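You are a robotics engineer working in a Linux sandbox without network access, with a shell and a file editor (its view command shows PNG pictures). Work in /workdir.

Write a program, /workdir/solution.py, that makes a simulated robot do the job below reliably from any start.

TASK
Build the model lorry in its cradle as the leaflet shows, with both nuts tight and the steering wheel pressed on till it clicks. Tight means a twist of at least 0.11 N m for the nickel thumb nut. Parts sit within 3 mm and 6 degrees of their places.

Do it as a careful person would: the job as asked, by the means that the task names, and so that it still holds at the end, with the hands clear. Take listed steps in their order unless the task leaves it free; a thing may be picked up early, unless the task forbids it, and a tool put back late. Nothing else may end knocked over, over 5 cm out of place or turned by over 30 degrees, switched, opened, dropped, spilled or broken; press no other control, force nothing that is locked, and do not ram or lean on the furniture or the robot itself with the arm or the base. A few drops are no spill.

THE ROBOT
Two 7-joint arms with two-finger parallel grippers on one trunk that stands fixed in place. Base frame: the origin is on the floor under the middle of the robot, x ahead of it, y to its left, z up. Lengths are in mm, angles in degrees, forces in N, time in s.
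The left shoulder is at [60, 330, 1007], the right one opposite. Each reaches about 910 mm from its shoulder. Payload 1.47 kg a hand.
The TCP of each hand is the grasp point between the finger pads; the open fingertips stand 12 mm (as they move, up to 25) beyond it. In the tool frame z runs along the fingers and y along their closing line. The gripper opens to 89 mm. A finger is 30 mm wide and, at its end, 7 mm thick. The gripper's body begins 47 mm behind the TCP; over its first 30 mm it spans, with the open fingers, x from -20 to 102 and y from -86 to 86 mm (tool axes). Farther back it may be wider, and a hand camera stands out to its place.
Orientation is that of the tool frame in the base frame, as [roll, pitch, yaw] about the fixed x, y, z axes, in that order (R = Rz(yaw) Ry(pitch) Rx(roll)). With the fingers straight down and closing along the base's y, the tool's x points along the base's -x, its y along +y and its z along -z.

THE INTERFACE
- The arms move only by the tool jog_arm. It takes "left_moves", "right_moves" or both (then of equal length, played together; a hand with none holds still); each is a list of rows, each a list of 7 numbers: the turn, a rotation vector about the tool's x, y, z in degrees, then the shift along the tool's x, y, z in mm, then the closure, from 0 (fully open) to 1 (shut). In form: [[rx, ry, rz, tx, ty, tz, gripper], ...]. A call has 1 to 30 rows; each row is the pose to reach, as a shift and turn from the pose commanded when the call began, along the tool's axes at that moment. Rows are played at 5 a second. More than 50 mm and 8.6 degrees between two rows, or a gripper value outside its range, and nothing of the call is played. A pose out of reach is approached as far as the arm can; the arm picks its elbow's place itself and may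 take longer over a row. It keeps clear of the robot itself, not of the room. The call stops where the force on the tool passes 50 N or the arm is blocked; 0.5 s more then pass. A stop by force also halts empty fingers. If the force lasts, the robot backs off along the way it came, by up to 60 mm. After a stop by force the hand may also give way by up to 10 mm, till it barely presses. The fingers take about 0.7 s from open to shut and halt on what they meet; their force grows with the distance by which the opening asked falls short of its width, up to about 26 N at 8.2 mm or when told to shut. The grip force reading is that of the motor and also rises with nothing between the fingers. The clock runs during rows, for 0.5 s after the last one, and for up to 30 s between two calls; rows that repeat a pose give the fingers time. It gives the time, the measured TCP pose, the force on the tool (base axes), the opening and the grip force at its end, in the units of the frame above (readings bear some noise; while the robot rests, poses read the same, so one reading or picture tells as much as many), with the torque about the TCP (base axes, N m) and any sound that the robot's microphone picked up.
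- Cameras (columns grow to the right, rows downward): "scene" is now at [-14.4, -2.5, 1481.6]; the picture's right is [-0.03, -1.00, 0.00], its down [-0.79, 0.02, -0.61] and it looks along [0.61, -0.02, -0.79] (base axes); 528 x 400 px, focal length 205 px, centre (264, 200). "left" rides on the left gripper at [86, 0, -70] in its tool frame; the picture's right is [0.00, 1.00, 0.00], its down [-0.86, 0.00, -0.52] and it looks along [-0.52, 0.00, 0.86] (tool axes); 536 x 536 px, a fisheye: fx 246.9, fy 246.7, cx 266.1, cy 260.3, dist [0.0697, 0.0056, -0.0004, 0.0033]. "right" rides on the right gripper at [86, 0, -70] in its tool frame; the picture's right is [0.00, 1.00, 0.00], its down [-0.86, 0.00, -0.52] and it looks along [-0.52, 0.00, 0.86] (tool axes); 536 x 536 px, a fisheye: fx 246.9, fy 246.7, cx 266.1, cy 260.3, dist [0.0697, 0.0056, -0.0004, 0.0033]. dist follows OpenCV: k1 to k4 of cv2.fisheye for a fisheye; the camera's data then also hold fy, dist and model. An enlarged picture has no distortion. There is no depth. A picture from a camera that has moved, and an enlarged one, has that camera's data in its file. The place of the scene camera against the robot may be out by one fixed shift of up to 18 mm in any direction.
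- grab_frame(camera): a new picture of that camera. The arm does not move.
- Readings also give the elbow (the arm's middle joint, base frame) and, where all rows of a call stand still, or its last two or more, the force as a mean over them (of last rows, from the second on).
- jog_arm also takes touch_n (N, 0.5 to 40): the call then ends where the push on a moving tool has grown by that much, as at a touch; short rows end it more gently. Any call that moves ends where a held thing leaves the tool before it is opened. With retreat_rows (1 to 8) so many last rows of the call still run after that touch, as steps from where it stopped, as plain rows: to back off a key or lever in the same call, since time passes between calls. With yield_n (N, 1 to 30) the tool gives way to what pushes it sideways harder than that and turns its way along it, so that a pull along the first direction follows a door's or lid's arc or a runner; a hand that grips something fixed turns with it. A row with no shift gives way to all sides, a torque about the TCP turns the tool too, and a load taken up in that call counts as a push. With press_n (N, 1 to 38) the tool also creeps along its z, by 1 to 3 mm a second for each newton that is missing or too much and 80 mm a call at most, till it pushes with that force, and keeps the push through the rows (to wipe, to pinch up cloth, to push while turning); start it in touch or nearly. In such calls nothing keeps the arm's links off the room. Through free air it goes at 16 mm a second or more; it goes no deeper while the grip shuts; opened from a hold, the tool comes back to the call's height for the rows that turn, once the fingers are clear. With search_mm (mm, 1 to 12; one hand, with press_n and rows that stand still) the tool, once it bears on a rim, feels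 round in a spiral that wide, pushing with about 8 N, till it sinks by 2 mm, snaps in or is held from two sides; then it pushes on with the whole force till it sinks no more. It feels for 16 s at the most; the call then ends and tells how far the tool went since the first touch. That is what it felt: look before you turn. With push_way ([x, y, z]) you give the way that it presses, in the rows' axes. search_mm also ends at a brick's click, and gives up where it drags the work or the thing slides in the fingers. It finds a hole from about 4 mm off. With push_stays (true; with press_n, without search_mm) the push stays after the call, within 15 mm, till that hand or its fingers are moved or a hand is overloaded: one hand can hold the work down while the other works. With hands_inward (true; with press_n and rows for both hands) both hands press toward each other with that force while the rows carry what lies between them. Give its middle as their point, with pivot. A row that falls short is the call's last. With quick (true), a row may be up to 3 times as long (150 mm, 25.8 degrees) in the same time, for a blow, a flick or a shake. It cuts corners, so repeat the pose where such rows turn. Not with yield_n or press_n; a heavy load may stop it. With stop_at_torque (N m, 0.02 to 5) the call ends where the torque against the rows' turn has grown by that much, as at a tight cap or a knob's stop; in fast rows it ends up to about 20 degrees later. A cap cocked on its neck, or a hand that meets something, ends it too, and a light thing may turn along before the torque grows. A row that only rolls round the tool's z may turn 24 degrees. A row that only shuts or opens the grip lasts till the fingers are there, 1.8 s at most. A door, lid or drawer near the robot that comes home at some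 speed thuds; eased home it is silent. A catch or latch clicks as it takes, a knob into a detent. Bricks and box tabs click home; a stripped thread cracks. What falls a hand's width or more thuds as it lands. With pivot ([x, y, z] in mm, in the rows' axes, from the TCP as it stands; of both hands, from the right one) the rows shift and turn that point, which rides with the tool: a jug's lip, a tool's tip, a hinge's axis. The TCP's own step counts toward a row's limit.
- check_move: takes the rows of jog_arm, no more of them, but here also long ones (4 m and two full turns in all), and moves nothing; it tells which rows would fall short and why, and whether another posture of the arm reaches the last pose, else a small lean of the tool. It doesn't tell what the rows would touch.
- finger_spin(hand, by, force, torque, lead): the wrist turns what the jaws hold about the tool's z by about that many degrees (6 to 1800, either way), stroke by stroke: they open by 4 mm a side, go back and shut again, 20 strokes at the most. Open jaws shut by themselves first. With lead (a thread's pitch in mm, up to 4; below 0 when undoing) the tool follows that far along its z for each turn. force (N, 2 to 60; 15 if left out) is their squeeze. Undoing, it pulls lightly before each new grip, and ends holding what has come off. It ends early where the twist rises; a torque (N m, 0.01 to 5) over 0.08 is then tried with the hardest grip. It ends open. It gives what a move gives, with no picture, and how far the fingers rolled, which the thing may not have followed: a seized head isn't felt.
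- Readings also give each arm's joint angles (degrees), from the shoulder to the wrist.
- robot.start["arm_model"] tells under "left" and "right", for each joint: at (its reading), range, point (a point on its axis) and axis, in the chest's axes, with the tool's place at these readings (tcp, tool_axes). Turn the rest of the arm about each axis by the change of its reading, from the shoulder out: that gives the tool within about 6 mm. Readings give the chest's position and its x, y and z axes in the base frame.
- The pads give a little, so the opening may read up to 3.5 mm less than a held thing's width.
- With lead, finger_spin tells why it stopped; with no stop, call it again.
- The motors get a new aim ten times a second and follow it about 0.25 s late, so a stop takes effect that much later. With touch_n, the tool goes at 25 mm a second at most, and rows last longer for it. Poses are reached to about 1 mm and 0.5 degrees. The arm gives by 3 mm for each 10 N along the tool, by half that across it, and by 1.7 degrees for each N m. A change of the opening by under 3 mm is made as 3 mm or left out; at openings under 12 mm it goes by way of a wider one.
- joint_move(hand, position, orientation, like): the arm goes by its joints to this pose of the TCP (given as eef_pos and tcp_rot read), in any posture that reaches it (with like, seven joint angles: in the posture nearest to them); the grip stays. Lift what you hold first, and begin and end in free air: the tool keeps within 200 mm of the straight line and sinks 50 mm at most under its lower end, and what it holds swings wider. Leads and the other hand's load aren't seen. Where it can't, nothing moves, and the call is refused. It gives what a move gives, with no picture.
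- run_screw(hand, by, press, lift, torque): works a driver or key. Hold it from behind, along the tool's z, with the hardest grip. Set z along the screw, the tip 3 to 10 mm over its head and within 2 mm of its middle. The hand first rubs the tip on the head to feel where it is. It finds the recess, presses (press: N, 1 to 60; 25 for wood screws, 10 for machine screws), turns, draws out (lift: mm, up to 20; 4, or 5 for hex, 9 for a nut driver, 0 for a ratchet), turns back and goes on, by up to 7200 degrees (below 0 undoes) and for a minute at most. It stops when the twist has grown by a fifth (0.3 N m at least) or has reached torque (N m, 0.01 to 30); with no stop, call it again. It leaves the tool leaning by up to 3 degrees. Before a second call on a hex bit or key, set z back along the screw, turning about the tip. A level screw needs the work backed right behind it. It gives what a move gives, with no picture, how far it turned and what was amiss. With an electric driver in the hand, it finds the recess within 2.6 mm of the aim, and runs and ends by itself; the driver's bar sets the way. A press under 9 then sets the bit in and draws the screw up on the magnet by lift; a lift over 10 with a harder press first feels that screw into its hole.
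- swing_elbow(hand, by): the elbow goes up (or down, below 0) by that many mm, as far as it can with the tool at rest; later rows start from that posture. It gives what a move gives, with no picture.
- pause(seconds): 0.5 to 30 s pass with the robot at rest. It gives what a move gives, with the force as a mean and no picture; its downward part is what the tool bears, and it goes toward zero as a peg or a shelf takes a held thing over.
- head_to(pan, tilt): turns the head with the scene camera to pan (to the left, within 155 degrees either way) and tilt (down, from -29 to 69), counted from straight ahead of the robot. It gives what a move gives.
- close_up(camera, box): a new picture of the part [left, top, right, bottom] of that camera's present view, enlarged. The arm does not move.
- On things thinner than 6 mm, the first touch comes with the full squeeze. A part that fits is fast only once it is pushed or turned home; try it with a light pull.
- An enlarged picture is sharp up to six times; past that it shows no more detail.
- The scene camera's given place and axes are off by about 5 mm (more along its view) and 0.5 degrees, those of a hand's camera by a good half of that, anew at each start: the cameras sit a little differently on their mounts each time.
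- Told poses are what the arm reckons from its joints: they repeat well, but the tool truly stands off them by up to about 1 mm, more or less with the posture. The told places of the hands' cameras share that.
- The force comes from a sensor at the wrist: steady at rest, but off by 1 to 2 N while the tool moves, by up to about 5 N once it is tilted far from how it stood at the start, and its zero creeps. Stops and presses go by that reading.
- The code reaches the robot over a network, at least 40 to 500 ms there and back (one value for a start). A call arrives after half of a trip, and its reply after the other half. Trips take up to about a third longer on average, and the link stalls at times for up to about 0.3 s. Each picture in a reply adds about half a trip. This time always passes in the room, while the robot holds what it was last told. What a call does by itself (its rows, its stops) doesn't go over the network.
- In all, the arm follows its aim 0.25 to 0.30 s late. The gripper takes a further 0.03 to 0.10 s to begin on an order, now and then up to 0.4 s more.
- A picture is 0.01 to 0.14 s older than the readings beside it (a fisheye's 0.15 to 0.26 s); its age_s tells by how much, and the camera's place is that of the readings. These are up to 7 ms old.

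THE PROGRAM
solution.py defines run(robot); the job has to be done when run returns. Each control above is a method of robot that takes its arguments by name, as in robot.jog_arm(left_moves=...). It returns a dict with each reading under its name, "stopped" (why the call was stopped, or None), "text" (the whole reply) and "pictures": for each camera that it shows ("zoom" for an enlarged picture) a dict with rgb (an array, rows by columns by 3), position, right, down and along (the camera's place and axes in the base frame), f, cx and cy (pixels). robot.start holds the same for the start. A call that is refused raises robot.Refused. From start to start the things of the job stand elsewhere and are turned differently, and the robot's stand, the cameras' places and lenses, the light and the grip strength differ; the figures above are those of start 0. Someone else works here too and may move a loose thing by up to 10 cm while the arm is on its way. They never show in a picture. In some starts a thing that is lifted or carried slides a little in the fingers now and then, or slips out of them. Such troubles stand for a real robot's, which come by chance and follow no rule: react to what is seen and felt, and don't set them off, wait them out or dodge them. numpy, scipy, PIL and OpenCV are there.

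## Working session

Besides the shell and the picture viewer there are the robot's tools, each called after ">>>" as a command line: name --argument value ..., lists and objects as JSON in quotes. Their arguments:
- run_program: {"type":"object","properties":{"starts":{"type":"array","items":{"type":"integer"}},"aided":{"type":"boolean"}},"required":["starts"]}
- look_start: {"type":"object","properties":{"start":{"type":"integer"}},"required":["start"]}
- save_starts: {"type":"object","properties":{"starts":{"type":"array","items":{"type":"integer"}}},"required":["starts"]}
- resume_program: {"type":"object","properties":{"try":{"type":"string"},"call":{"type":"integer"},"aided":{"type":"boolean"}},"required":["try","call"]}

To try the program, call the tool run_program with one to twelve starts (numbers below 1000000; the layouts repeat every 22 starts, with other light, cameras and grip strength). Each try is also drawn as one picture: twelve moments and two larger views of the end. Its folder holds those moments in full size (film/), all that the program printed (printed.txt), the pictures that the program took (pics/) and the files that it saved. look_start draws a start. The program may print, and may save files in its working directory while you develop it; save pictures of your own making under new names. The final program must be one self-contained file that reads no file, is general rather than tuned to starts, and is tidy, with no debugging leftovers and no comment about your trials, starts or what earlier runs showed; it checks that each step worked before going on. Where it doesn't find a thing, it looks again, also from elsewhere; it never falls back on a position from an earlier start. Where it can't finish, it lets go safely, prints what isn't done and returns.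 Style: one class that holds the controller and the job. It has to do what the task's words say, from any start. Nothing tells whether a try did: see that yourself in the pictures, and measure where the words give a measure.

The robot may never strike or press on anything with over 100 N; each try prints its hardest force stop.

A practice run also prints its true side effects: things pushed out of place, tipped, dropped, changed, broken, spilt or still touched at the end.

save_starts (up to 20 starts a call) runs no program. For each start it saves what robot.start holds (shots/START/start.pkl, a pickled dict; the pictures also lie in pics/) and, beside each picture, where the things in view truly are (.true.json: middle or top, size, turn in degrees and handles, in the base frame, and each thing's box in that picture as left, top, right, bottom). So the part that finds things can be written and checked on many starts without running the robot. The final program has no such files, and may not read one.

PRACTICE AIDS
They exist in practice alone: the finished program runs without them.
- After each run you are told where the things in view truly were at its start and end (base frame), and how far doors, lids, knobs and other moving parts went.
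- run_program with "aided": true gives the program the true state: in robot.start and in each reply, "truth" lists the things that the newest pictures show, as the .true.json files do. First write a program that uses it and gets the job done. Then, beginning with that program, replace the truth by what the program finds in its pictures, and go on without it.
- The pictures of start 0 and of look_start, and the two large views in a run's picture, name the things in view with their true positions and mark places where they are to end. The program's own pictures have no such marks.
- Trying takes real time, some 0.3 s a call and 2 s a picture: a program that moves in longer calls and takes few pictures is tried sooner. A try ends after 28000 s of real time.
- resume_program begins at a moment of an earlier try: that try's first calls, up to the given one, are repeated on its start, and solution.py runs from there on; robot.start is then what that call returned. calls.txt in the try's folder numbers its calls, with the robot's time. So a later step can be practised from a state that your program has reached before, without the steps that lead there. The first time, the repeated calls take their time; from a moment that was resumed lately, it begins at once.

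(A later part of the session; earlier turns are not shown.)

```bash
cd /workdir; cat > dev/ev.py <<'E'
import sys,glob,re
# events of a run in short
run=min(glob.glob('/workdir/runs/%s*'%sys.argv[1]),key=len); lo=int(sys.argv[2]) if len(sys.argv)>2 else 0; hi=int(sys.argv[3]) if len(sys.argv)>3 else 1e9
n=0; last=None; rep=0
for l in open(run+'/log.txt'):
    m=re.match(r'(\d+) \d+/\d+ ',l)
    if m:
        n=int(m[1])
        if lo<=n<=hi and 'out of reach' in l: print(n,'REACH',l.split('arm can')[1][4:90])
        if lo<=n<=hi and 'joint' in l[:25]: print(n,'joint_move')
        continue
    l=re.sub(r'\s+',' ',l.replace('array','').replace("'",'')).strip().replace('[ ','[').replace(' ]',']').replace(' ,',',').replace('. ',' ').replace('.,',',').replace('.]',']').replace('([','[').replace('])',']')
    if not lo<=n<=hi or l.startswith(('lorry','error','hover','step','side (','truth in','hand ','floor')) or (l.startswith('apparent') and 'SLID' not in l): continue
    if l.startswith('plan'):
        if last: rep+=1
        last=(n,l); continue
    if last: print(last[0],last[1][:150],'(+%d)'%rep if rep else ''); last=None; rep=0
    if l.startswith('placed'): l=re.sub(r'\[[^\]]*\] \[[^\]]*\] (?=\S+ \S+$)','',l)
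    if l.startswith(('grasp','down')): l=l[:l.index(']')+1] if l.startswith('grasp') else ' '.join(l.split()[:2])
    print(n,l[:170])
E
python3 dev/ev.py 044 | tail -60
```

```text
111 plan wheel set (right, c2.0 w4, tip, [0, 0, 12.22], [1.4, -0, 0], [-0.01, -0, 0], goal 0 room 20.0) (+1)
114 refit wheel set [0.63 0.63] [-0.32 -0.06 -0.2] -0.01
114 plan wheel set (right, c2.0 w4, tip, [0, 0, 12.22], [1.39, 0, 0], [-0.01, -0, 0], goal 0 room 20.0) 
120 grasp [0.43 0.71 0.79]
124 INJECT wheel set height 59.0 w 0.0
124 SETBACK the wheel set slipped out of the fingers
127 search wheel set [[461.55, -279.8, 757.92], [401.3, -307.68, 757.92]]
136 locate wheel set 0.66 [431.41 -292.69 758.07] 0.0
136 plan wheel set (right, c2.5 w4, tip, [0, 0, 12.22], [23.97, -0, 0], [-0.01, -0, 0], goal 0 room 8.9) 
139 refit wheel set [0.66 0.66] [-0.07 -0.38 -0.02] -0.06
139 plan wheel set (right, c2.2 w4, tip, [0, 0, 12.22], [23.91, 0, 0], [-0.01, -0, 0], goal 1 room 8.6) 
145 grasp [0.54 -0.66 0.17]
154 down 0.3
156 placed wheel set [0.64 0.64 0.46 0.4] 1.02 0.22
160 joint_move
156 plan wheel set (right, c2.0 w4, tip, [0, 0, 12.22], [10.28, -0, -0], [-0.07, -0, 0], goal 0 room 20.0) 
162 refit wheel set [0.67 0.67] [-0.92 -0.24 -0.23] -0.32
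162 plan wheel set (right, c2.0 w4, tip, [0, 0, 12.22], [9.95, 0, 0], [-0.07, -0, 0], goal 0 room 20.0) 
168 grasp [-0.45 -0.42 -0.66]
177 INJECT wheel set height 20.0 w 0.0
177 SETBACK the wheel set slipped out of the fingers
180 search wheel set [[413.81, -402.11, 758.33], [565.83, -381.53, 758.33], [498.38, -381.51, 758.33]]
189 locate wheel set 0.19 [533.22 -391.8 776.31] 14.83
198 locate wheel set 0.11 [562.46 -399.6 758.48] 0.0
207 Traceback (most recent call last):
207 File "/workdir/dev/harness.py", line 103, in main
207 try: then(J,b,types.SimpleNamespace(**extra)) if then else b.run()
207 ~~~~~^^
207 File "job.py", line 1882, in run
207 self.build()
207 ~~~~~~~~~~^^
207 File "job.py", line 1869, in build
207 self.persist(lambda: self.advance(step), lambda: not self.undone(step), 8 * len(step.seats) + 12)
207 ~~~~~~~~~~~~^^^^^^^^^^^^^^^^^^^^^^^^^^^^^^^^^^^^^^^^^^^^^^^^^^^^^^^^^^^^^^^^^^^^^^^^^^^^^^^^^^^^^
207 File "job.py", line 1858, in persist
207 action()
207 ~~~~~~^^
207 File "job.py", line 1869, in <lambda>
207 self.persist(lambda: self.advance(step), lambda: not self.undone(step), 8 * len(step.seats) + 12)
207 ~~~~~~~~~~~~^^^^^^
207 File "job.py", line 1818, in advance
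207 return self.look_for(HOLDER if kind in BOARDS and self.missing(HOLDER) and self.searches % 3 < 2 else kind)
207 ~~~~~~~~~~~~~^^^^^^^^^^^^^^^^^^^^^^^^^^^^^^^^^^^^^^^^^^^^^^^^^^^^^^^^^^^^^^^^^^^^^^^^^^^^^^^^^^^^^^^
207 File "job.py", line 1360, in look_for
207 if self.find_near(kind, lead):
207 ~~~~~~~~~~~~~~^^^^^^^^^^^^
207 File "job.py", line 1333, in find_near
207 thing = locate(kind, views, self.screens(flat(*place)), place, self.level)
207 File "/workdir/dev/harness.py", line 101, in <lambda>
207 J.locate=lambda *a: (located.append(loc(*a)),located[-1][1]
207 ~~~^^^^
207 File "job.py", line 749, in locate
207 match = np.mean[outline_match(view, view.evidence, kind.shape, T, 0)[0] for view in views]
207 ~~~~~~~~~~~~~^^^^^^^^^^^^^^^^^^^^^^^^^^^^^^^^^^^^^^^
207 File "job.py", line 639, in outline_match
207 inside = silhouette(view, shape, T, corner, size[::-1]
207 File "job.py", line 625, in silhouette
207 mask = np.zeros(view.rgb.shape[:2] if size is None else size, np.uint8)
207 numpy._core._exceptions._ArrayMemoryError: Unable to allocate 465 TiB for an with shape (33107234, 15433107) and data type uint8
207 
```

```bash
cd /workdir && wc -l src/*.py && cat src/1_geo.py src/2_parts.py
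```

```text
   346 src/1_geo.py
   177 src/2_parts.py
   263 src/3_see.py
   171 src/4_plan.py
   211 src/5_class.py
   194 src/6_survey.py
   530 src/7_job.py
  1892 total
import itertools
from types import SimpleNamespace

import cv2
import numpy as np
from scipy.ndimage import gaussian_filter
from scipy.optimize import least_squares
from scipy.spatial import ConvexHull, cKDTree
from scipy.spatial.transform import Rotation

AHEAD, LEFT, UP = np.eye(3)


# ---------------------------------------------------------------- poses and cameras

def wrap(angle, period=360.0):
    return (angle + period / 2) % period - period / 2


def pose(position=(0, 0, 0), turn=(0, 0, 0)):
    """A 4x4 pose from a position and a rotation vector in degrees."""
    T = np.eye(4)
    T[:3, :3] = Rotation.from_rotvec(turn, degrees=True).as_matrix()
    T[:3, 3] = position
    return T


def flat(x=0.0, y=0.0, z=0.0, yaw=0.0):
    return pose((x, y, z), (0, 0, yaw))


def inverse(T):
    return np.linalg.inv(T)


def moved(T, points):
    return np.asarray(points, float) @ T[:3, :3].T + T[:3, 3]


def yaw_of(T):
    return np.degrees(np.arctan2(T[1, 0], T[0, 0]))


def tilt_of(axis):
    return np.degrees(np.arccos(np.clip(axis[..., 2], -1, 1)))


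def turn_of(T):
    return Rotation.from_matrix(T[:3, :3]).as_rotvec(degrees=True)


def nudged(T, step):
    """T shifted by step[:3] and turned about its own origin by step[3:], in its parent's axes."""
    out = pose(turn=step[3:6]) @ T
    out[:3, 3] = T[:3, 3] + step[:3]
    return out


def project(view, points):
    """Pixels of points in a view (a picture with the 4x4 pose of its camera)."""
    x, y, z = moved(inverse(view.pose), points).T
    if view.dist is None:
        scale = 1 / np.maximum(z, 1e-3)
    else:
        radius = np.hypot(x, y) + 1e-9
        angle = np.arctan2(radius, z)
        scale = angle * np.polyval([*view.dist[::-1], 1], angle ** 2) / radius
    return np.stack([view.cx + view.fx * scale * x, view.cy + view.fy * scale * y], -1)


def shows(view, point, margin=0):
    """Whether a point lies in a view, at least so many pixels from its border."""
    pixel = project(view, [point])[0]
    return ((pixel > margin) & (pixel < np.array(view.rgb.shape[1::-1]) - margin)).all()


def rays_of(view, pixels):
    """Unit rays through pixels of an undistorted view."""
    u, v = np.atleast_2d(pixels).T
    rays = np.stack([(u - view.cx) / view.fx, (v - view.cy) / view.fy, np.ones_like(u)], -1) @ view.pose[:3, :3].T
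    return rays / np.linalg.norm(rays, axis=1, keepdims=True)


def on_level(view, pixels, z):
    """Where the rays through pixels meet the level z."""
    rays = rays_of(view, pixels)
    return view.pose[:3, 3] + rays * ((z - view.pose[2, 3]) / rays[:, 2])[:, None]


def seen_from(view, frame):
    """The same view with its camera given in another frame."""
    screens = [(shape, inverse(frame) @ T) for shape, T in view.screens]
    return SimpleNamespace(**{**vars(view), "pose": inverse(frame) @ view.pose, "screens": screens})


# ---------------------------------------------------------------- shapes

def box(x0, x1, y0, y1, z0, z1):
    return np.array(list(itertools.product((x0, x1), (y0, y1), (z0, z1))), float)


def circle(x, y, z, radius, sides=24):
    angle = np.arange(sides) * 2 * np.pi / sides
    return np.stack([x + radius * np.cos(angle), y + radius * np.sin(angle), np.full(sides, float(z))], -1)


def oblong(x0, x1, y0, y1, z, corner=0.0):
    """A level rectangle, its corners cut off by the given length."""
    if not corner:
        return np.array([(x0, y0, z), (x1, y0, z), (x1, y1, z), (x0, y1, z)], float)
    c = corner
    outline = [(x0 + c, y0), (x1 - c, y0), (x1, y0 + c), (x1, y1 - c), (x1 - c, y1), (x0 + c, y1), (x0, y1 - c), (x0, y0 + c)]
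    return np.array([(x, y, z) for x, y in outline], float)


def turned(x, y, *rings):
    """A round, upright solid through rings of (height, radius)."""
    return np.vstack([circle(x, y, z, radius) for z, radius in rings])


def axes(points, order):
    """Points that were drawn in the axes `order` (for instance 'xzy'), put into x, y, z."""
    return points[:, [order.index(name) for name in "xyz"]]


def mirrored(solids, *names):
    for name in names:
        solids = solids + [s * [-1 if axis == name else 1 for axis in "xyz"] for s in solids]
    return solids


def planes_of(solid):
    equations = ConvexHull(solid).equations
    return equations[np.unique(equations.round(4), axis=0, return_index=True)[1]]


def skin_of(solid, faces, spacing=3.5):
    """Points of a lattice that lie just inside the surface of a convex solid."""
    ticks = [np.linspace(low, high, int((high - low) / spacing) + 2) for low, high in zip(solid.min(0), solid.max(0))]
    points = np.stack(np.meshgrid(*ticks), -1).reshape(-1, 3)
    height = (points @ faces[:, :3].T + faces[:, 3]).max(1)
    return points[(height < 0.05) & (height > -2)]


def make_shape(solids, marks=(), holes=(), spacing=1.0):
    """Sample the edges of convex solids, and of marks and holes given as (outline, face normal)."""
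    lines, first = [], 0
    for solid in solids:
        hull = ConvexHull(solid)
        for face, neighbours in enumerate(hull.neighbors):
            for corner, other in enumerate(neighbours):
                a, b = hull.equations[face, :3], hull.equations[other, :3]
                if other > face and a @ b < 0.9999:
                    lines.append((*(np.delete(hull.simplices[face], corner) + first), a, b, 0.6 * (a @ b < 0.9)))
        first += len(solid)
    for number, (outline, normal) in enumerate([*marks, *holes]):
        for i in range(len(outline)):
            j = (i + 1) % len(outline)
            inward = outline.mean(0) - (outline[i] + outline[j]) / 2
            if number < len(marks):
                lines.append((first + i, first + j, normal, normal, 1.0))
            else:
                lines.append((first + i, first + j, normal, inward / np.linalg.norm(inward), 0.3))
        first += len(outline)
    corners = np.vstack([*solids, *(outline for outline, _ in [*marks, *holes])])
    i, j, side_a, side_b, crease = (np.array(column) for column in zip(*lines))
    length = np.linalg.norm(corners[j] - corners[i], axis=1)
    count = np.ceil(length / spacing).astype(int)
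    line = np.repeat(np.arange(len(lines)), count)
    share = np.concatenate([(np.arange(n) + 0.5) / n for n in count])[:, None]
    points = corners[i[line]] * (1 - share) + corners[j[line]] * share
    planes = [planes_of(solid) for solid in solids]
    keep = np.ones(len(points), bool)
    for near, far in ((side_a, side_b), (side_b, side_a)):
        across = near[line] - far[line] * (near[line] * far[line]).sum(1, keepdims=True)
        beyond = points + 0.2 * across / (np.linalg.norm(across, axis=1, keepdims=True) + 1e-9) - 0.05 * far[line]
        for faces in planes:
            keep &= ~((beyond @ faces[:, :3].T + faces[:, 3] < 0).all(1) & (i[line] < sum(map(len, solids))))
    line = line[keep]
    return SimpleNamespace(
        solids=solids, planes=planes, corners=np.vstack(solids), points=points[keep],
        along=(corners[j] - corners[i])[line] / length[line, None], side_a=side_a[line], side_b=side_b[line],
        crease=crease[line], span=(length / count / spacing)[line],
        cloud=np.vstack([points[keep], *map(skin_of, solids, planes)]))


def merged(members):
    """One shape from several, given as (shape, pose)."""
    solids = [moved(T, solid) for shape, T in members for solid in shape.solids]
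    whole = SimpleNamespace(solids=solids, corners=np.vstack(solids),
                            planes=[faces @ inverse(T) for shape, T in members for faces in shape.planes],
                            points=np.vstack([moved(T, shape.points) for shape, T in members]))
    for name in ("along", "side_a", "side_b"):
        setattr(whole, name, np.vstack([getattr(shape, name) @ T[:3, :3].T for shape, T in members]))
    for name in ("crease", "span"):
        setattr(whole, name, np.concatenate([getattr(shape, name) for shape, _ in members]))
    return whole


def cast(eye, rays, screens):
    """How far unit rays from the eye run till they meet a screen, given as (shape, pose), and which one they meet."""
    depth, met = np.full(len(rays), np.inf), np.full(len(rays), -1)
    for number, (shape, T) in enumerate(screens):
        origin, local = moved(inverse(T), eye), rays @ T[:3, :3]
        for solid, faces in zip(shape.solids, shape.planes):
            middle = solid.mean(0)
            towards = middle - origin
            near = np.flatnonzero(towards @ towards - (local @ towards) ** 2 < ((solid - middle) ** 2).sum(1).max())
            slope = local[near] @ faces[:, :3].T
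            reach = -(faces[:, :3] @ origin + faces[:, 3] + 0.05) / np.where(abs(slope) < 1e-9, 1e-9, slope)
            enter = np.where(slope <= -1e-9, reach, 0).max(1)
            hit = enter < np.minimum(np.where(slope > -1e-9, reach, np.inf).min(1), depth[near])
            depth[near[hit]], met[near[hit]] = enter[hit], number
    return depth, met


def hidden(points, eye, screens):
    distance = np.linalg.norm(points - eye, axis=1)
    return cast(eye, (points - eye) / distance[:, None], screens)[0] < distance - 0.3


# ---------------------------------------------------------------- fitting shapes to pictures

def visible_edges(shape, T, view, screens=(), most=900):
    """The edge samples of a shape that a view shows: points, pixels, normals (pixels per mm), weights."""
    eye = view.pose[:3, 3]
    towards = moved(inverse(T), eye) - shape.points
    front_a, front_b = (shape.side_a * towards).sum(1) > 0, (shape.side_b * towards).sum(1) > 0
    weight = np.where(front_a != front_b, 1.0, front_a * shape.crease) * shape.span
    index = np.flatnonzero(weight > 0)
    points = moved(T, shape.points[index])
    pixels = project(view, points)
    inside = ((pixels > 3) & (pixels < np.array(view.rgb.shape[1::-1]) - 4)).all(1)
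    index, points, pixels = index[inside], points[inside], pixels[inside]
    keep = np.flatnonzero(~hidden(points, eye, [(shape, T), *screens, *view.screens]))
    keep = keep[np.linspace(0, len(keep) - 1, min(len(keep), most)).astype(int)]
    index, points, pixels = index[keep], points[keep], pixels[keep]
    across = np.cross(shape.along[index] @ T[:3, :3].T, points - eye)
    length = np.linalg.norm(across, axis=1) + 1e-9
    across /= length[:, None]
    tangent = project(view, points + 0.01 * shape.along[index] @ T[:3, :3].T) - pixels
    tangent /= np.linalg.norm(tangent, axis=1, keepdims=True) + 1e-12
    normal = tangent[:, ::-1] * [1, -1]
    normal *= ((project(view, points + 0.01 * across) - pixels) * normal).sum(1, keepdims=True) * 100
    weight = weight[index] * length / np.linalg.norm(points - eye, axis=1)
    return SimpleNamespace(points=points, pixels=pixels, across=across, normal=normal, weight=weight, index=index)


def edge_strength(view, edges, offsets):
    """Colour contrast (0 to 1) across each edge sample at the given offsets in mm."""
    if not len(edges.points):
        return np.zeros((0, len(offsets)), np.float32)
    pitch = (offsets[1] - offsets[0]) * np.median(np.linalg.norm(edges.normal, axis=1))
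    blur = max(0.8, 0.7 * pitch)
    image = cv2.GaussianBlur(view.rgb.astype(np.float32), (0, 0), blur)
    unit = edges.normal / (np.linalg.norm(edges.normal, axis=1, keepdims=True) + 1e-9)
    spots = edges.pixels[:, None] + offsets[:, None] * edges.normal[:, None]

    def sample(shift):
        maps = [(spots + (shift * unit + side * unit[:, ::-1] * [1, -1])[:, None]).astype(np.float32)
                for side in (-2 * blur, 0, 2 * blur)]
        return sum(cv2.remap(image, m, None, cv2.INTER_LINEAR, borderMode=cv2.BORDER_REPLICATE) for m in maps) / 3

    ahead, behind = sample(blur), sample(-blur)
    step, level = ahead - behind, (ahead + behind) / 2 + 12
    brightness = level.mean(2, keepdims=True)
    shade = step.mean(2, keepdims=True) / brightness
    tint = (step - shade * level) / brightness
    contrast = shade[..., 0] ** 2 + 3 * (tint ** 2).sum(2)
    if view.mask is None:
        return np.sqrt(contrast)
    return np.sqrt(contrast) * cv2.remap(view.mask, spots.astype(np.float32), None, cv2.INTER_LINEAR)


def edge_rows(shape, T, views, screens, offsets, most=900):
    """Contrast profiles of all visible samples, their weights and how they move with the pose."""
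    found = [visible_edges(shape, T, view, screens, most) for view in views]
    contrast = np.vstack([edge_strength(view, edges, offsets) for view, edges in zip(views, found)])
    across = np.vstack([edges.across for edges in found])
    lever = np.vstack([edges.points for edges in found]) - T[:3, 3]
    slopes = np.hstack([across, np.radians(np.cross(lever, across))])
    return contrast, np.concatenate([edges.weight for edges in found]), slopes, found


def saturated(contrast):
    return contrast ** 2 / (contrast ** 2 + 0.1 ** 2)


def search(shape, T, views, reach, screens=(), pitch=0.5):
    """The best pose on a grid round T; reach gives the half range of each of the six freedoms."""
    radius = np.linalg.norm(shape.corners - shape.corners.mean(0), axis=1).max()
    unit = np.repeat([1.0, np.radians(radius)], 3)
    counts = np.round(np.asarray(reach) * unit / pitch).astype(int)
    grid = np.array(list(itertools.product(*(range(-n, n + 1) for n in counts)))) * pitch / unit
    half = int(np.linalg.norm(counts[:3]) + counts[3:].sum()) + 3
    contrast, weight, slopes, _ = edge_rows(shape, T, views, screens, np.arange(-half, half + 1) * pitch, 400)
    if len(weight) < 8:
        return T, 0.0
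    gain = saturated(contrast)
    gain = (gain - 0.7 * cv2.blur(gain, (7, 1))) * weight[:, None] / weight.sum()
    rows = (np.arange(len(weight)) * gain.shape[1])[:, None]
    scores = np.concatenate([
        gain.ravel()[rows + np.clip(np.rint(slopes @ part.T / pitch).astype(int) + half, 0, 2 * half)].sum(0)
        for part in np.array_split(grid, len(grid) // 2000 + 1)])
    return nudged(T, grid[scores.argmax()]), scores.max()


def peaks_of(contrast, offsets):
    """Sub-sample places of the profiles' maxima and their worth (0 where there is no maximum)."""
    left, middle, right = contrast[:, :-2], contrast[:, 1:-1], contrast[:, 2:]
    top = (middle > left) & (middle >= right)
    shift = np.where(top, (left - right) / np.minimum(2 * (left - 2 * middle + right), -1e-9), 0)
    return offsets[1:-1] + shift * (offsets[1] - offsets[0]), top * saturated(middle)


def nearest_peaks(places, worth, expected, width):
    merit = worth * np.exp(-0.5 * ((places - expected[:, None]) / width) ** 2)
    best = merit.argmax(1)
    rows = np.arange(len(best))
    return places[rows, best], merit[rows, best]


def refine(shape, T, views, freedom, screens=(), grain=0.12):
    """Settle T on the picture's edges; freedom is how far each of the six may be off. Gives pose and score."""
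    freedom, offsets = np.asarray(freedom, float), np.arange(-16, 17) * grain
    total, score = np.zeros(6), 0.0
    for widths in ((6, 5, 4, 3), (3, 2.5, 2, 2, 2)):
        contrast, weight, slopes, _ = edge_rows(shape, T, views, screens, offsets)
        if len(weight) < 8:
            return T, 0.0
        places, worth = peaks_of(contrast, offsets)
        step = np.zeros(6)
        for width in np.repeat(widths, 2):
            target, merit = nearest_peaks(places, worth, slopes @ step, width * grain)
            trust = weight * merit / (6 * grain) ** 2
            stiff = 1 / (freedom + 1e-6) ** 2
            step = np.linalg.solve(slopes.T * trust @ slopes + np.diag(stiff), slopes.T @ (trust * target) - stiff * total)
        T, total, score = nudged(T, step), total + step, np.average(merit, weights=weight)
    return T, score


def apparent_gap(shape, one, other, view):
    """How far apart, in mm, the edges of a shape appear in a view at two poses."""
    edges = visible_edges(shape, one, view)
    shifts = ((moved(other @ inverse(one), edges.points) - edges.points) * edges.across).sum(1)
    return np.sqrt((edges.weight * shifts ** 2).sum() / (edges.weight.sum() + 1e-9))


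# ---------------------------------------------------------------- the kit
# Each thing has its origin in the middle of its underside; x points to the lorry's front.

AXLES = (68, -26, -69)
STUDS = (-22, -74)
PITCH = 12.7
THREAD = 0.8


def pin(x, y, z, height, radius=2.0):
    return turned(x, y, (z, radius), (z + height - 2.2, radius), (z + height, radius - 1))


def side_holes(places, half_width):
    return [(axes(circle(x, z, side * half_width, 2, 12), "xzy"), side * LEFT) for x, z in places for side in (-1, 1)]


def gabled(length, width, eaves, ridge_width, ridge):
    return [np.vstack([box(-length, length, -width, width, 0, eaves),
                       oblong(-length, length, -ridge_width, ridge_width, ridge)])]


def cradle_shape():
    base = np.vstack([oblong(-108, 108, -52, 52, 0, 2.5), oblong(-108, 108, -52, 52, 7.5, 2.5),
                      oblong(-105.6, 105.6, -49.6, 49.6, 10, 1.6)])
    chocks = mirrored([np.vstack([oblong(11, 20, 25, 44, 10), oblong(15, 20, 25, 44, 16)])], "x", "y")
    solids = [base, *mirrored([box(108, 123, -9, 9, 0, 4)], "x"), *(s + x * AHEAD for s in chocks for x in AXLES)]
    return make_shape(solids, marks=[(oblong(0, 44, 37, 49, 10), UP)], spacing=1.5)


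def holder_shape():
    blocks = [box(-16, 16, y - 4.6, y + 4.6, 4, 11.7) for y in (-54, -18, 18, 54)]
    return make_shape([box(-54.2, 54.2, -71.8, 71.8, 0, 4), *blocks], spacing=1.5)


def wheel_set_shape():
    wheel = [turned(0, 0, (26, 16.5), (28.3, 18.85), (34.7, 18.85), (37, 16.5)), turned(0, 0, (23, 4), (26, 4))]
    solids = [*mirrored(wheel, "z"), turned(0, 0, (-23, 2), (23, 2))]
    return make_shape([axes(solid, "xzy") + 19 * UP for solid in solids])


def chassis_shape():
    solids = [box(-101, 101, -22, 22, 9, 23), turned(38, 0, (23, 3.5), (45, 3.5)), pin(38, 0, 45, 9),
              *(pin(x, 0, 23, 19, 2.5) for x in STUDS), pin(60, 0, 23, 9), pin(80, 0, 23, 9),
              *mirrored([pin(19, 9, 23, 9), pin(95, 10, 23, 9)], "y")]
    holes = [(circle(PITCH * i, PITCH * j, 23, 2, 12), UP)
             for i in range(-7, 8) for j in (-1, 0, 1) if j or i not in (-6, -2, 3, 5, 6)]
    return make_shape(solids, holes=holes + side_holes([(PITCH * i, 15.3) for i in range(-7, 8)], 22))


def bed_shape():
    post = [box(47.7, 55, 21.7, 29, 10, 26)]
    for inset in (0, 5):
        post += [box(43.1, 47.7, 28.5 - inset, 28.8 - inset, 10, 26), box(54.5 - inset, 54.8 - inset, 17.1, 21.7, 10, 26)]
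    holes = [(circle(PITCH * i, PITCH * j, 10, 2, 12), UP) for i in range(-3, 4) for j in (-1, 1)]
    holes += [(circle(x, 0, 10, 2.7, 12), UP) for x in (-26, 26)]
    return make_shape([box(-55, 55, -29, 29, 8.5, 10), *mirrored(post, "x", "y")], holes=holes)


def nut_shape():
    holes = [(circle(0, 0, 10, 2.85, 16), UP), (circle(0, 0, 0, 2.85, 16), -UP)]
    return make_shape([turned(0, 0, (0, 9.7), (10, 9.7))], holes=holes, spacing=0.5)


def board_shape(length, columns):
    plate = axes(np.vstack([oblong(-length, length, 0, 28, y, 1) for y in (-0.9, 0.9)]), "xzy")
    places = [(PITCH * i, 14 + PITCH * j) for i in range(-columns, columns + 1) for j in (-0.5, 0.5)]
    return make_shape([plate], holes=side_holes(places, 0.9), spacing=0.7)


def seat_shape():
    cushion = np.vstack([oblong(-6, 6, -16, 16, z, 2) for z in (0, 12.7)])
    back = np.vstack([oblong(-6, -2, -16, 16, 12.7, 1), oblong(-6, -2, -16, 16, 26, 1), oblong(-5, -3, -15, 15, 27)])
    holes = [(circle(0, y, z, 2.3, 16), normal) for y in (-9, 9) for z, normal in ((12.7, UP), (0, -UP))]
    return make_shape([cushion, back], holes=holes, spacing=0.6)


def bonnet_shape():
    slits = [(axes(oblong(x - 0.63, x + 0.63, 7.8, 19.9, 16 * side), "xzy"), side * LEFT)
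             for x in range(-12, 13, 4) for side in (-1, 1)]
    return make_shape(gabled(19, 16, 23.7, 8, 31), marks=slits, spacing=0.8)


def radiator_shape():
    slits = [(axes(oblong(y - 0.83, y + 0.83, 3.9, 25.9, 5 * side), "yzx"), side * AHEAD)
             for y in np.arange(-13.5, 14, 3) for side in (-1, 1)]
    return make_shape([*gabled(5, 18, 27.9, 9, 35), turned(0, 0, (35, 2.6), (38.2, 2.6))], marks=slits, spacing=0.8)


def steering_wheel_shape():
    solids = [turned(0, 0, (6.7, 9.5), (8.1, 9.5), (9, 8.75)), turned(0, 0, (0, 4.2), (6.7, 4.2))]
    return make_shape(solids, holes=[(circle(0, 0, 9, 7.4), UP), (circle(0, 0, 9, 2.5, 16), UP)], spacing=0.5)


def cab_shape():
    side = [box(-20, 20, 22.7, 24, 0, 32.2), box(-20, 20, 22.7, 24, 53, 58), *mirrored([box(15, 20, 22.7, 24, 32.2, 53)], "x")]
    end = [box(18.7, 20, -22.7, 22.7, 6, 39), box(18.7, 20, -22.7, 22.7, 53, 58), *mirrored([box(18.7, 20, 18, 22.7, 39, 53)], "y")]
    return make_shape(mirrored(side, "y") + mirrored(end, "x"), holes=side_holes([(PITCH * i, 16.3) for i in (-1, 0, 1)], 24))


def roof_shape():
    lid = np.vstack([*(oblong(-22, 22, -26, 26, z, 2.1) for z in (7.85, 12.15)),
                     *(oblong(-20.2, 20.2, -24.2, 24.2, z, 0.8) for z in (6, 14))])
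    plug = np.vstack([box(-18.3, 18.3, -22.3, 22.3, 3, 6), oblong(-16.5, 16.5, -20.5, 20.5, 0)])
    return make_shape([lid, plug], spacing=0.8)


def turns(axis, angles, height=0.0):
    """Poses that turn a thing about an axis through the point at that height over its origin."""
    return np.array([flat(z=height) @ pose(turn=angle * axis) @ flat(z=-height) for angle in angles])


def combined(first, second):
    return (first[:, None] @ second).reshape(-1, 4, 4)


def pinch(axis, width, height=0.0):
    """A way to hold a thing: a frame midway between two of its faces with y across them, and their distance."""
    return pose(height * UP, {"x": -90 * UP, "y": 0 * UP, "z": 90 * AHEAD}[axis]), width


def make_kind(name, shape, colour, pinches=(), count=1, period=180, flip=None, spin=None):
    """period: the turn about z that leaves it as it was; flip, spin: axes about which a half turn or any turn does."""
    middle = np.array([0, 0, np.mean([shape.solids[0][:, 2].min(), shape.solids[0][:, 2].max()])])
    alike = turns(UP, np.arange(0, 360, period))
    if flip is not None:
        alike = combined(alike, turns(flip, HALF_TURN, middle[2]))
    if spin is not None:
        alike = combined(alike, turns(spin, np.arange(-75, 91, 15), middle[2]))
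    return SimpleNamespace(name=name, shape=shape, colour=colour, pinches=pinches, holds=None, count=count, period=period,
                           alike=alike, spin=spin, middle=middle, size=np.linalg.norm(np.ptp(shape.corners, axis=0)))


HALF_TURN = (0, 180)
CRADLE = make_kind("cradle", cradle_shape(), "wood", period=360)
HOLDER = make_kind("board holder", holder_shape(), "wood")
WHEEL_SET = make_kind("wheel set", wheel_set_shape(), "black", [pinch("x", 4), pinch("x", 37.7)], 3, spin=LEFT)
CHASSIS = make_kind("chassis", chassis_shape(), "purple", [pinch("y", 44), pinch("z", 14, 16)], period=360)
BED = make_kind("load bed", bed_shape(), "cream", [pinch("y", 58)])
NUT = make_kind("nut", nut_shape(), "nickel", [pinch("y", 19.4)], 2, flip=LEFT, spin=UP)
END_BOARD = make_kind("end board", board_shape(20.7, 1), "purple",
                      [pinch("y", 1.8), pinch("x", 41.4), pinch("z", 28, 14)], 2, flip=LEFT)
SIDE_BOARD = make_kind("side board", board_shape(46.6, 3), "purple", [pinch("y", 1.8), pinch("z", 28, 14)], 2, flip=LEFT)
SEAT = make_kind("seat", seat_shape(), "red", [pinch("y", 32), pinch("x", 12)], period=360)
BONNET = make_kind("bonnet", bonnet_shape(), "teal", [pinch("y", 32), pinch("x", 38)])
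RADIATOR = make_kind("radiator", radiator_shape(), "brass", [pinch("y", 36), pinch("x", 10)])
STEERING_WHEEL = make_kind("steering wheel", steering_wheel_shape(), "black", [pinch("y", 19)], spin=UP)
CAB = make_kind("cab", cab_shape(), "cream", [pinch("y", 48), pinch("x", 40)])
ROOF = make_kind("roof", roof_shape(), "teal", [pinch("y", 52), pinch("x", 44)])
LOOSE = (HOLDER, WHEEL_SET, CHASSIS, BED, NUT, SEAT, BONNET, RADIATOR, STEERING_WHEEL, CAB, ROOF)
BOARDS = (END_BOARD, SIDE_BOARD)
BOARDS_IN_HOLDER = ((SIDE_BOARD, -54), (SIDE_BOARD, -18), (END_BOARD, 18), (END_BOARD, 54))


def make_step(kind, guides, seats, entry, rest=0.0):
    """seats: its places in the first guide's frame; entry, rest: how far above them it engages, and stands till fastened."""
    return SimpleNamespace(kind=kind, guides=guides, seats=seats, entry=entry, rest=rest)


FRONT = (CHASSIS, SEAT, BONNET, RADIATOR, STEERING_WHEEL)
LEAFLET = (
    make_step(WHEEL_SET, (CRADLE,), [flat(x, 0, 10) for x in AXLES], 7),
    make_step(CHASSIS, (CRADLE, WHEEL_SET), [flat(0, 0, 22)], 10),
    make_step(BED, FRONT, [flat(-48, 0, 23)], 19),
    make_step(NUT, (BED,), [flat(x, 0, 10) for x in (-26, 26)], 10, rest=5.3),
    make_step(END_BOARD, (BED,), [flat(x, 0, 10, 90) for x in (-52.15, 52.15)], 16),
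    make_step(SIDE_BOARD, (BED,), [flat(0, y, 10) for y in (-26.2, 26.2)], 16),
    make_step(SEAT, FRONT, [flat(19, 0, 23)], 9),
    make_step(BONNET, FRONT, [flat(70, 0, 23)], 9),
    make_step(RADIATOR, FRONT, [flat(95, 0, 23)], 31),
    make_step(STEERING_WHEEL, FRONT, [flat(38, 0, 45)], 9, rest=2),
    make_step(CAB, FRONT, [flat(29.9, 0, 17)], 31),
    make_step(ROOF, (CAB,), [flat(0, 0, 52)], 6),
)
RANK = {kind.name: number for number, kind in enumerate((CRADLE, *(step.kind for step in LEAFLET), HOLDER))}
```

```bash
cd /workdir && cat src/3_see.py
```

```text
# ---------------------------------------------------------------- finding things in pictures

def lattice(xs, ys, z):
    return np.stack([*np.meshgrid(xs, ys), np.full((len(ys), len(xs)), float(z))], -1)


def sampled(view, image, points):
    """The values of an image that belongs to a view, at a 2-D array of points; 0 outside the picture."""
    pixels = project(view, points.reshape(-1, 3)).reshape(*points.shape[:2], 2)
    return cv2.remap(image, pixels.astype(np.float32), None, cv2.INTER_LINEAR)


def oblong_mask(half_length, half_width, yaw, size):
    x, y = moved(flat(yaw=-yaw), lattice(*[np.arange(-size, size + 1)] * 2, 0))[..., :2].transpose(2, 0, 1)
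    return (np.clip(half_length - abs(x) + 0.5, 0, 1) * np.clip(half_width - abs(y) + 0.5, 0, 1)).astype(np.float32)


def spot_cradle(views, below):
    """The likeliest pose of a wooden oblong of the cradle's size on a green top, some way under a height."""
    xs, ys, best, found = np.arange(100, 1000, 5), np.arange(-800, 800, 5), 0, None
    evidence = [np.float32(coloured(tints, "wood")) - bare for tints, bare in map(tints_of, views)]
    for z in below - np.arange(150, 480, 15):
        plan = sum(sampled(view, image, lattice(xs, ys, z)) for view, image in zip(views, evidence))
        for yaw in range(0, 180, 6):
            inside = oblong_mask(108 / 5, 52 / 5, yaw, 28)
            ring = oblong_mask(120 / 5, 64 / 5, yaw, 28) - inside
            _, score, _, (i, j) = cv2.minMaxLoc(cv2.filter2D(plan, -1, inside / inside.sum() - ring / ring.sum()))
            if score > best:
                best, found = score, flat(xs[i], ys[j], z - 10, yaw)
    return found


# Bounds of (red / green, blue / green, brightness), as logarithms of their ratios to the table top's.
COLOURS = {
    "black": ((0.10, 0.03, -3.0), (0.35, 0.25, -0.25)),
    "purple": ((0.26, 0.22, -3.0), (0.70, 0.80, 3.0)),
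    "red": ((0.45, -0.10, -3.0), (2.50, 0.25, 3.0)),
    "wood": ((0.30, -0.60, -3.0), (0.70, 0.05, 3.0)),
    "brass": ((0.10, -0.90, -3.0), (0.50, -0.16, 3.0)),
    "cream": ((0.13, -0.17, -0.8), (0.33, 0.22, 3.0)),
    "teal": ((-1.0, 0.07, -3.0), (0.04, 0.26, 3.0)),
    "nickel": ((0.12, 0.07, -0.2), (0.32, 0.27, 3.0)),
}


def coloured(tints, colour):
    """The mask of a colour. Purple paint is glossy, and turns brown where it mirrors wood."""
    mask = cv2.inRange(tints, *COLOURS[colour]) // 255
    mirroring = (tints @ np.float32((1, 0.6, -0.08)) > 0.52) & (tints[..., 0] < 0.85) & (tints[..., 1] > -0.1)
    return mask | mirroring if colour == "purple" else mask & ~mirroring if colour == "wood" else mask


def disc(diameter):
    return cv2.getStructuringElement(cv2.MORPH_ELLIPSE, (int(diameter) | 1,) * 2)


def logs_of(rgb):
    return np.log(cv2.blur(rgb.astype(np.float32), (3, 3)) + 15)


def tone_of(rgb, usual=None):
    """The table top's colour in a picture, or the usual one if it shows little of the top."""
    logs = logs_of(rgb)
    green = (abs(logs @ (-0.5, 1, -0.5) - 0.21) < 0.09) & (abs(logs @ (1, 0, -1)) < 0.4)
    if usual is not None and green.mean() < 0.15:
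        return usual
    return np.median(logs[green] if green.any() else logs[0], axis=0)


def tints_of(view):
    """Each pixel's colour against the table top's, and the mask of the bare top."""
    red, middle, blue = cv2.split(logs_of(view.rgb) - view.tone)
    tints = cv2.merge([red - middle, blue - middle, (red + middle + blue) / 3])
    greyness = np.clip(0.77 * tints[..., 0] + 0.64 * tints[..., 1], -0.06, 0.07)
    return tints, np.hypot(tints[..., 0] - 0.77 * greyness, tints[..., 1] - 0.64 * greyness) < 0.06


def weighed(view, kind, things):
    """The view with each pixel's evidence for a thing of the kind (0 to 1), and its distance to what is known there.

    The kind's colour speaks for it; the colour of the table, or of a known thing where that stands, speaks against it.
    """
    tints, explained = tints_of(view)
    size = view.rgb.shape[1::-1]
    grid = lattice(*(np.arange(1, length, 3) for length in size), 0)
    screens = [(thing.kind.shape, thing.pose) for thing in things] + view.screens
    depth, met = (cv2.resize(values.reshape(grid.shape[:2]).astype(np.float32), size, interpolation=cv2.INTER_NEAREST)
                  for values in cast(view.pose[:3, 3], rays_of(view, grid.reshape(-1, 3)[:, :2]), screens))
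    for colour in {thing.kind.colour for thing in things}:
        covered = np.isin(met, [number for number, thing in enumerate(things) if thing.kind.colour == colour])
        explained |= (cv2.dilate(covered.astype(np.uint8), disc(9)) & coloured(tints, colour)) > 0
    evidence = np.float32(0.5 * coloured(tints, kind.colour) + 0.5 * ~explained)
    evidence[(cv2.dilate(np.uint8(met >= len(things)), disc(9)) > 0) & (evidence > 0)] = 0.5
    mask = cv2.dilate(np.clip(3 * cv2.blur(evidence, (5, 5)) - 0.3, 0.3, 1), disc(view.fx / 28))
    return SimpleNamespace(**{**vars(view), "evidence": evidence, "depth": depth, "mask": mask})


def silhouette(view, shape, T, corner=(0, 0), size=None):
    """The mask of a shape in a view, or in a window of it."""
    mask = np.zeros(view.rgb.shape[:2] if size is None else size, np.uint8)
    for solid in shape.solids:
        pixels = np.rint((project(view, moved(T, solid)) - corner) * 8).astype(np.int32)
        cv2.fillConvexPoly(mask, cv2.convexHull(pixels), 1, shift=3)
    return mask


def outline_match(view, evidence, shape, T, reach):
    """How well the shape's silhouette fits the evidence, and its pose, shifted by up to `reach` mm to fit best."""
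    middle = moved(T, shape.corners.mean(0))
    scale = view.fx / ((middle - view.pose[:3, 3]) @ view.pose[:3, 2])
    pixels, margin, slack = project(view, moved(T, shape.corners)), int(4 * scale) + 1, int(reach * scale)
    corner = pixels.min(0).astype(int) - margin
    size = pixels.max(0).astype(int) + margin - corner + 2
    inside = silhouette(view, shape, T, corner, size[::-1])
    ring = cv2.dilate(inside, disc(2 * margin)) - inside
    template = inside / max(inside.sum(), 1) - ring / max(ring.sum(), 1)
    window = cv2.warpAffine(evidence, np.c_[np.eye(2), slack - corner], tuple(size + 2 * slack), borderValue=0.25)
    _, score, _, place = cv2.minMaxLoc(cv2.matchTemplate(window, template.astype(np.float32), cv2.TM_CCORR))
    return score, flat(*(on_level(view, project(view, [middle]) + place - slack, middle[2])[0] - middle)) @ T


def make_thing(kind, T, score=1.0):
    return SimpleNamespace(kind=kind, pose=T, score=score, seat=None, done=False, untouched=True)


def patches(view, colour, kind, level):
    """The places over the table of patches in a colour mask that may be things of the kind, the largest first."""
    scale, extent = view.fx / (view.pose[2, 3] - level), np.ptp(kind.shape.corners, axis=0)
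    seeds = cv2.morphologyEx(cv2.medianBlur(colour.astype(np.uint8), 3), cv2.MORPH_CLOSE, disc(4 * scale))
    _, _, stats, centres = cv2.connectedComponentsWithStats(seeds)
    areas = stats[:, cv2.CC_STAT_AREA] / scale ** 2
    return [on_level(view, centres[i], level + extent[2] / 2)[0] for i in np.argsort(-areas)
            if i and 0.05 * extent[0] * max(extent[1], 10) < areas[i] < 10 * kind.size ** 2]


def sightings(view, kinds, level):
    """All that looks like one of the kinds standing on the table: things with a pose and a score."""
    tints, bare = tints_of(view)
    scale = view.fx / (view.pose[2, 3] - level)
    small = cv2.resize(cv2.medianBlur((~bare).astype(np.uint8), 5), None, fx=0.25, fy=0.25, interpolation=cv2.INTER_NEAREST)
    bulky = cv2.resize(cv2.morphologyEx(small, cv2.MORPH_OPEN, disc(150 * scale / 4)), bare.shape[::-1])
    found = []
    for kind in kinds:
        colour = coloured(tints, kind.colour)
        evidence = (0.5 * colour + 0.5 * ~bare).astype(np.float32)
        radius = np.hypot(*np.ptp(kind.shape.corners, axis=0)[:2]) / 2
        yaws = (0,) if kind.spin is UP else np.arange(0, kind.period, np.clip(300 / radius, 6, 15))
        for x, y, _ in patches(view, colour * (1 - bulky), kind, level):
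            matches = sorted((outline_match(view, evidence, kind.shape, flat(x, y, level, yaw), radius + 4) for yaw in yaws),
                             key=lambda match: -match[0])
            others = [m for m in matches if abs(wrap(yaw_of(m[1]) - yaw_of(matches[0][1]), kind.period)) > 60]
            for match, T in matches[:1] + others[:1]:
                if match > max(0.35, 0.8 * matches[0][0]):
                    _, T = outline_match(view, evidence, kind.shape, T, 6)
                    T, _ = search(kind.shape, T, [view], (3, 3, 0, 0, 0, 8 * (len(yaws) > 1)), pitch=0.8)
                    T, score = refine(kind.shape, T, [view], (2, 2, 0, 0, 0, 4), grain=0.4)
                    match, _ = outline_match(view, evidence, kind.shape, T, 0)
                    found.append(make_thing(kind, T, match * (score + 0.3)))
    return found


def righted(kind, T):
    """Of the poses that leave a thing as it is, the most upright one, with its axis of pinching level if it is round."""
    poses = T @ kind.alike
    if kind.spin is not None:
        poses = combined(poses, turns(kind.spin, np.arange(-7, 8), kind.middle[2]))
    return poses[np.argmax(poses[:, 2, 2] + 0.01 * abs(poses[:, 2, 0]) * (kind.spin is UP))]


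def distance_between(kind, one, other):
    """How far a thing's corners move, on average, from one pose to the other or its like."""
    corners = np.c_[kind.shape.corners, np.ones(len(kind.shape.corners))].T
    return np.linalg.norm((one - other @ kind.alike) @ corners, axis=1).mean(1).min()


def volume_of(views, ticks, level):
    """For each cell of a lattice, how much weighed views speak for (to 1) or against (to -2) the thing being there."""
    cells = np.stack(np.meshgrid(*ticks, indexing="ij"), -1)
    points, volume = cells.reshape(len(ticks[0]), -1, 3), 0
    for view in views:
        vote = sampled(view, np.minimum(2 * view.evidence - 1, 4 * view.evidence - 2), points)
        covered = sampled(view, np.minimum(view.depth, 1e4), points) < np.linalg.norm(points - view.pose[:3, 3], axis=2) - 1.5
        volume = volume + np.where(covered, 0, vote) / len(views)
    return np.where(cells[..., 2] < level, -2, volume.reshape(cells.shape[:3])).astype(np.float32)


def rough_poses(kind, views, place, level):
    """Poses, any way up, in which a thing near a place lies within the evidence of all the views; the best first."""
    cell, half, random = max(1.3, kind.size / 50), kind.size / 2 + 45, np.random.default_rng(0)
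    ticks = [place[0] + np.arange(-half, half, cell), place[1] + np.arange(-half, half, cell), level + np.arange(-4.5, 125 / cell) * cell]
    volume, corner = volume_of(views, ticks, level), np.array([tick[0] for tick in ticks])
    solid = gaussian_filter(np.maximum(volume, 0) ** 2, kind.size / 6 / cell, mode="constant")
    middle = kind.shape.cloud.mean(0)
    points = random.permutation(kind.shape.cloud)[:150] - middle
    gyration = np.sqrt(points.var(0).sum() - points.var(0))
    ways_up = np.concatenate([turns(AHEAD, (0, 90, 180, 270)), turns(LEFT, (90, 270))])
    axes_, places = combined(turns(UP, range(0, 360, 15)), ways_up)[:, :3, :3], corner + cell * np.array(np.unravel_index(solid.argmax(), solid.shape))
    places = np.tile(places, (len(axes_), 1))
    for spread, keep in ((kind.size / 14, 144), (kind.size / 30, 100), (cell / 2.5, 60)):
        smooth = gaussian_filter(volume, max(0.6 * spread / cell, 0.6))
        for _ in range(10):
            steps = random.normal(size=(len(places), 24, 6)) * spread * np.linspace(0, 1, 24)[:, None]
            tried_axes = axes_[:, None] @ Rotation.from_rotvec(steps[..., 3:].reshape(-1, 3) / gyration).as_matrix().reshape(-1, 24, 3, 3)
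            tried_places = places[:, None] + steps[..., :3]
            index = np.rint((tried_axes @ points.T + (tried_places - corner)[..., None]) / cell).astype(int)
            scores = smooth.ravel()[np.ravel_multi_index(np.moveaxis(index, 2, 0), smooth.shape, mode="clip")].mean(-1)
            best = np.arange(len(places)), scores.argmax(1)
            axes_, places, scores = tried_axes[best], tried_places[best], scores[best]
        order = np.argsort(-scores)[:keep]
        axes_, places = axes_[order], places[order]
    return [righted(kind, np.block([[R, (p - R @ middle)[:, None]], [np.eye(4)[3]]])) for R, p in zip(axes_, places)]


def locate(kind, views, screens, place, level):
    """The thing of the kind, any way up, that fits weighed views of a place best."""
    guesses, found = [], []
    for T in rough_poses(kind, views, place, level):
        if len(guesses) < 12 and all(distance_between(kind, T, other) > 2.5 for other in guesses):
            guesses.append(T)
    turn = np.degrees(6 / kind.size)
    for T in guesses:
        for grain in (0.6, 0.4, 0.25):
            T, score = refine(kind.shape, T, views, np.repeat((1, turn), 3) * grain * 8, screens, grain)
        match = np.mean([outline_match(view, view.evidence, kind.shape, T, 0)[0] for view in views])
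        found.append(make_thing(kind, T, (match + 0.3) * score))
    thing = max(found, key=lambda thing: thing.score)
    T, score = refine(kind.shape, thing.pose, views, np.repeat((1, turn), 3), screens, 0.15)
    T = righted(kind, T)
    if tilt_of(T[:3, 2]) < 4 and abs(T[2, 3] - level) < 2:
        T = flat(*T[:2, 3], level, yaw_of(T))
    return make_thing(kind, T, thing.score)


def overlap(one, other):
    """The share of the smaller one's footprint that two things have in common."""
    hulls = [cv2.convexHull(moved(thing.pose, thing.kind.shape.corners)[:, :2].astype(np.float32)) for thing in (one, other)]
    return cv2.intersectConvexConvex(*hulls)[0] / min(map(cv2.contourArea, hulls))


def lay_of_the_table(views, things, middle, cell=8):
    """Points that bound whatever stands on the table besides the things, and points well inside its free top."""
    xs, ys = (np.arange(-700, 701, cell) + middle[i] for i in (0, 1))
    bare = [cv2.morphologyEx(tints_of(view)[1].astype(np.uint8), cv2.MORPH_OPEN, disc(7)) for view in views]
    known = [np.max([silhouette(view, thing.kind.shape, thing.pose) for thing in things], axis=0) for view in views]
    explained = [a | cv2.dilate(b, disc(11 if view.dist is None else 5)) for a, b, view in zip(bare, known, views)]

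    def shown(masks, z):
        points = lattice(xs, ys, z)
        return np.max([sampled(view, 255 * mask, points) > 250 for view, mask in zip(views, masks)], axis=0).astype(np.uint8)

    _, labels = cv2.connectedComponents(cv2.morphologyEx(shown(bare, middle[2]), cv2.MORPH_OPEN, disc(3)))
    main = np.argwhere(labels == np.bincount(labels[labels > 0]).argmax())[:, ::-1].astype(np.float32)
    table = cv2.fillConvexPoly(np.zeros(labels.shape, np.uint8), np.rint(cv2.boxPoints(cv2.minAreaRect(main))).astype(np.int32), 1)
    standing = cv2.morphologyEx(cv2.erode(table, disc(5)) * (1 - shown(explained, middle[2])), cv2.MORPH_OPEN, disc(3))
    free = lattice(xs, ys, middle[2])[cv2.erode(table * (1 - standing), disc(11)) > 0]
    points = []
    for z in middle[2] + np.arange(cell, 330, cell):
        above = standing * (1 - shown(explained, z))
        points.append(lattice(xs, ys, z)[standing > cv2.erode(above, disc(3))])
        standing = above
    return np.vstack(points), free
```

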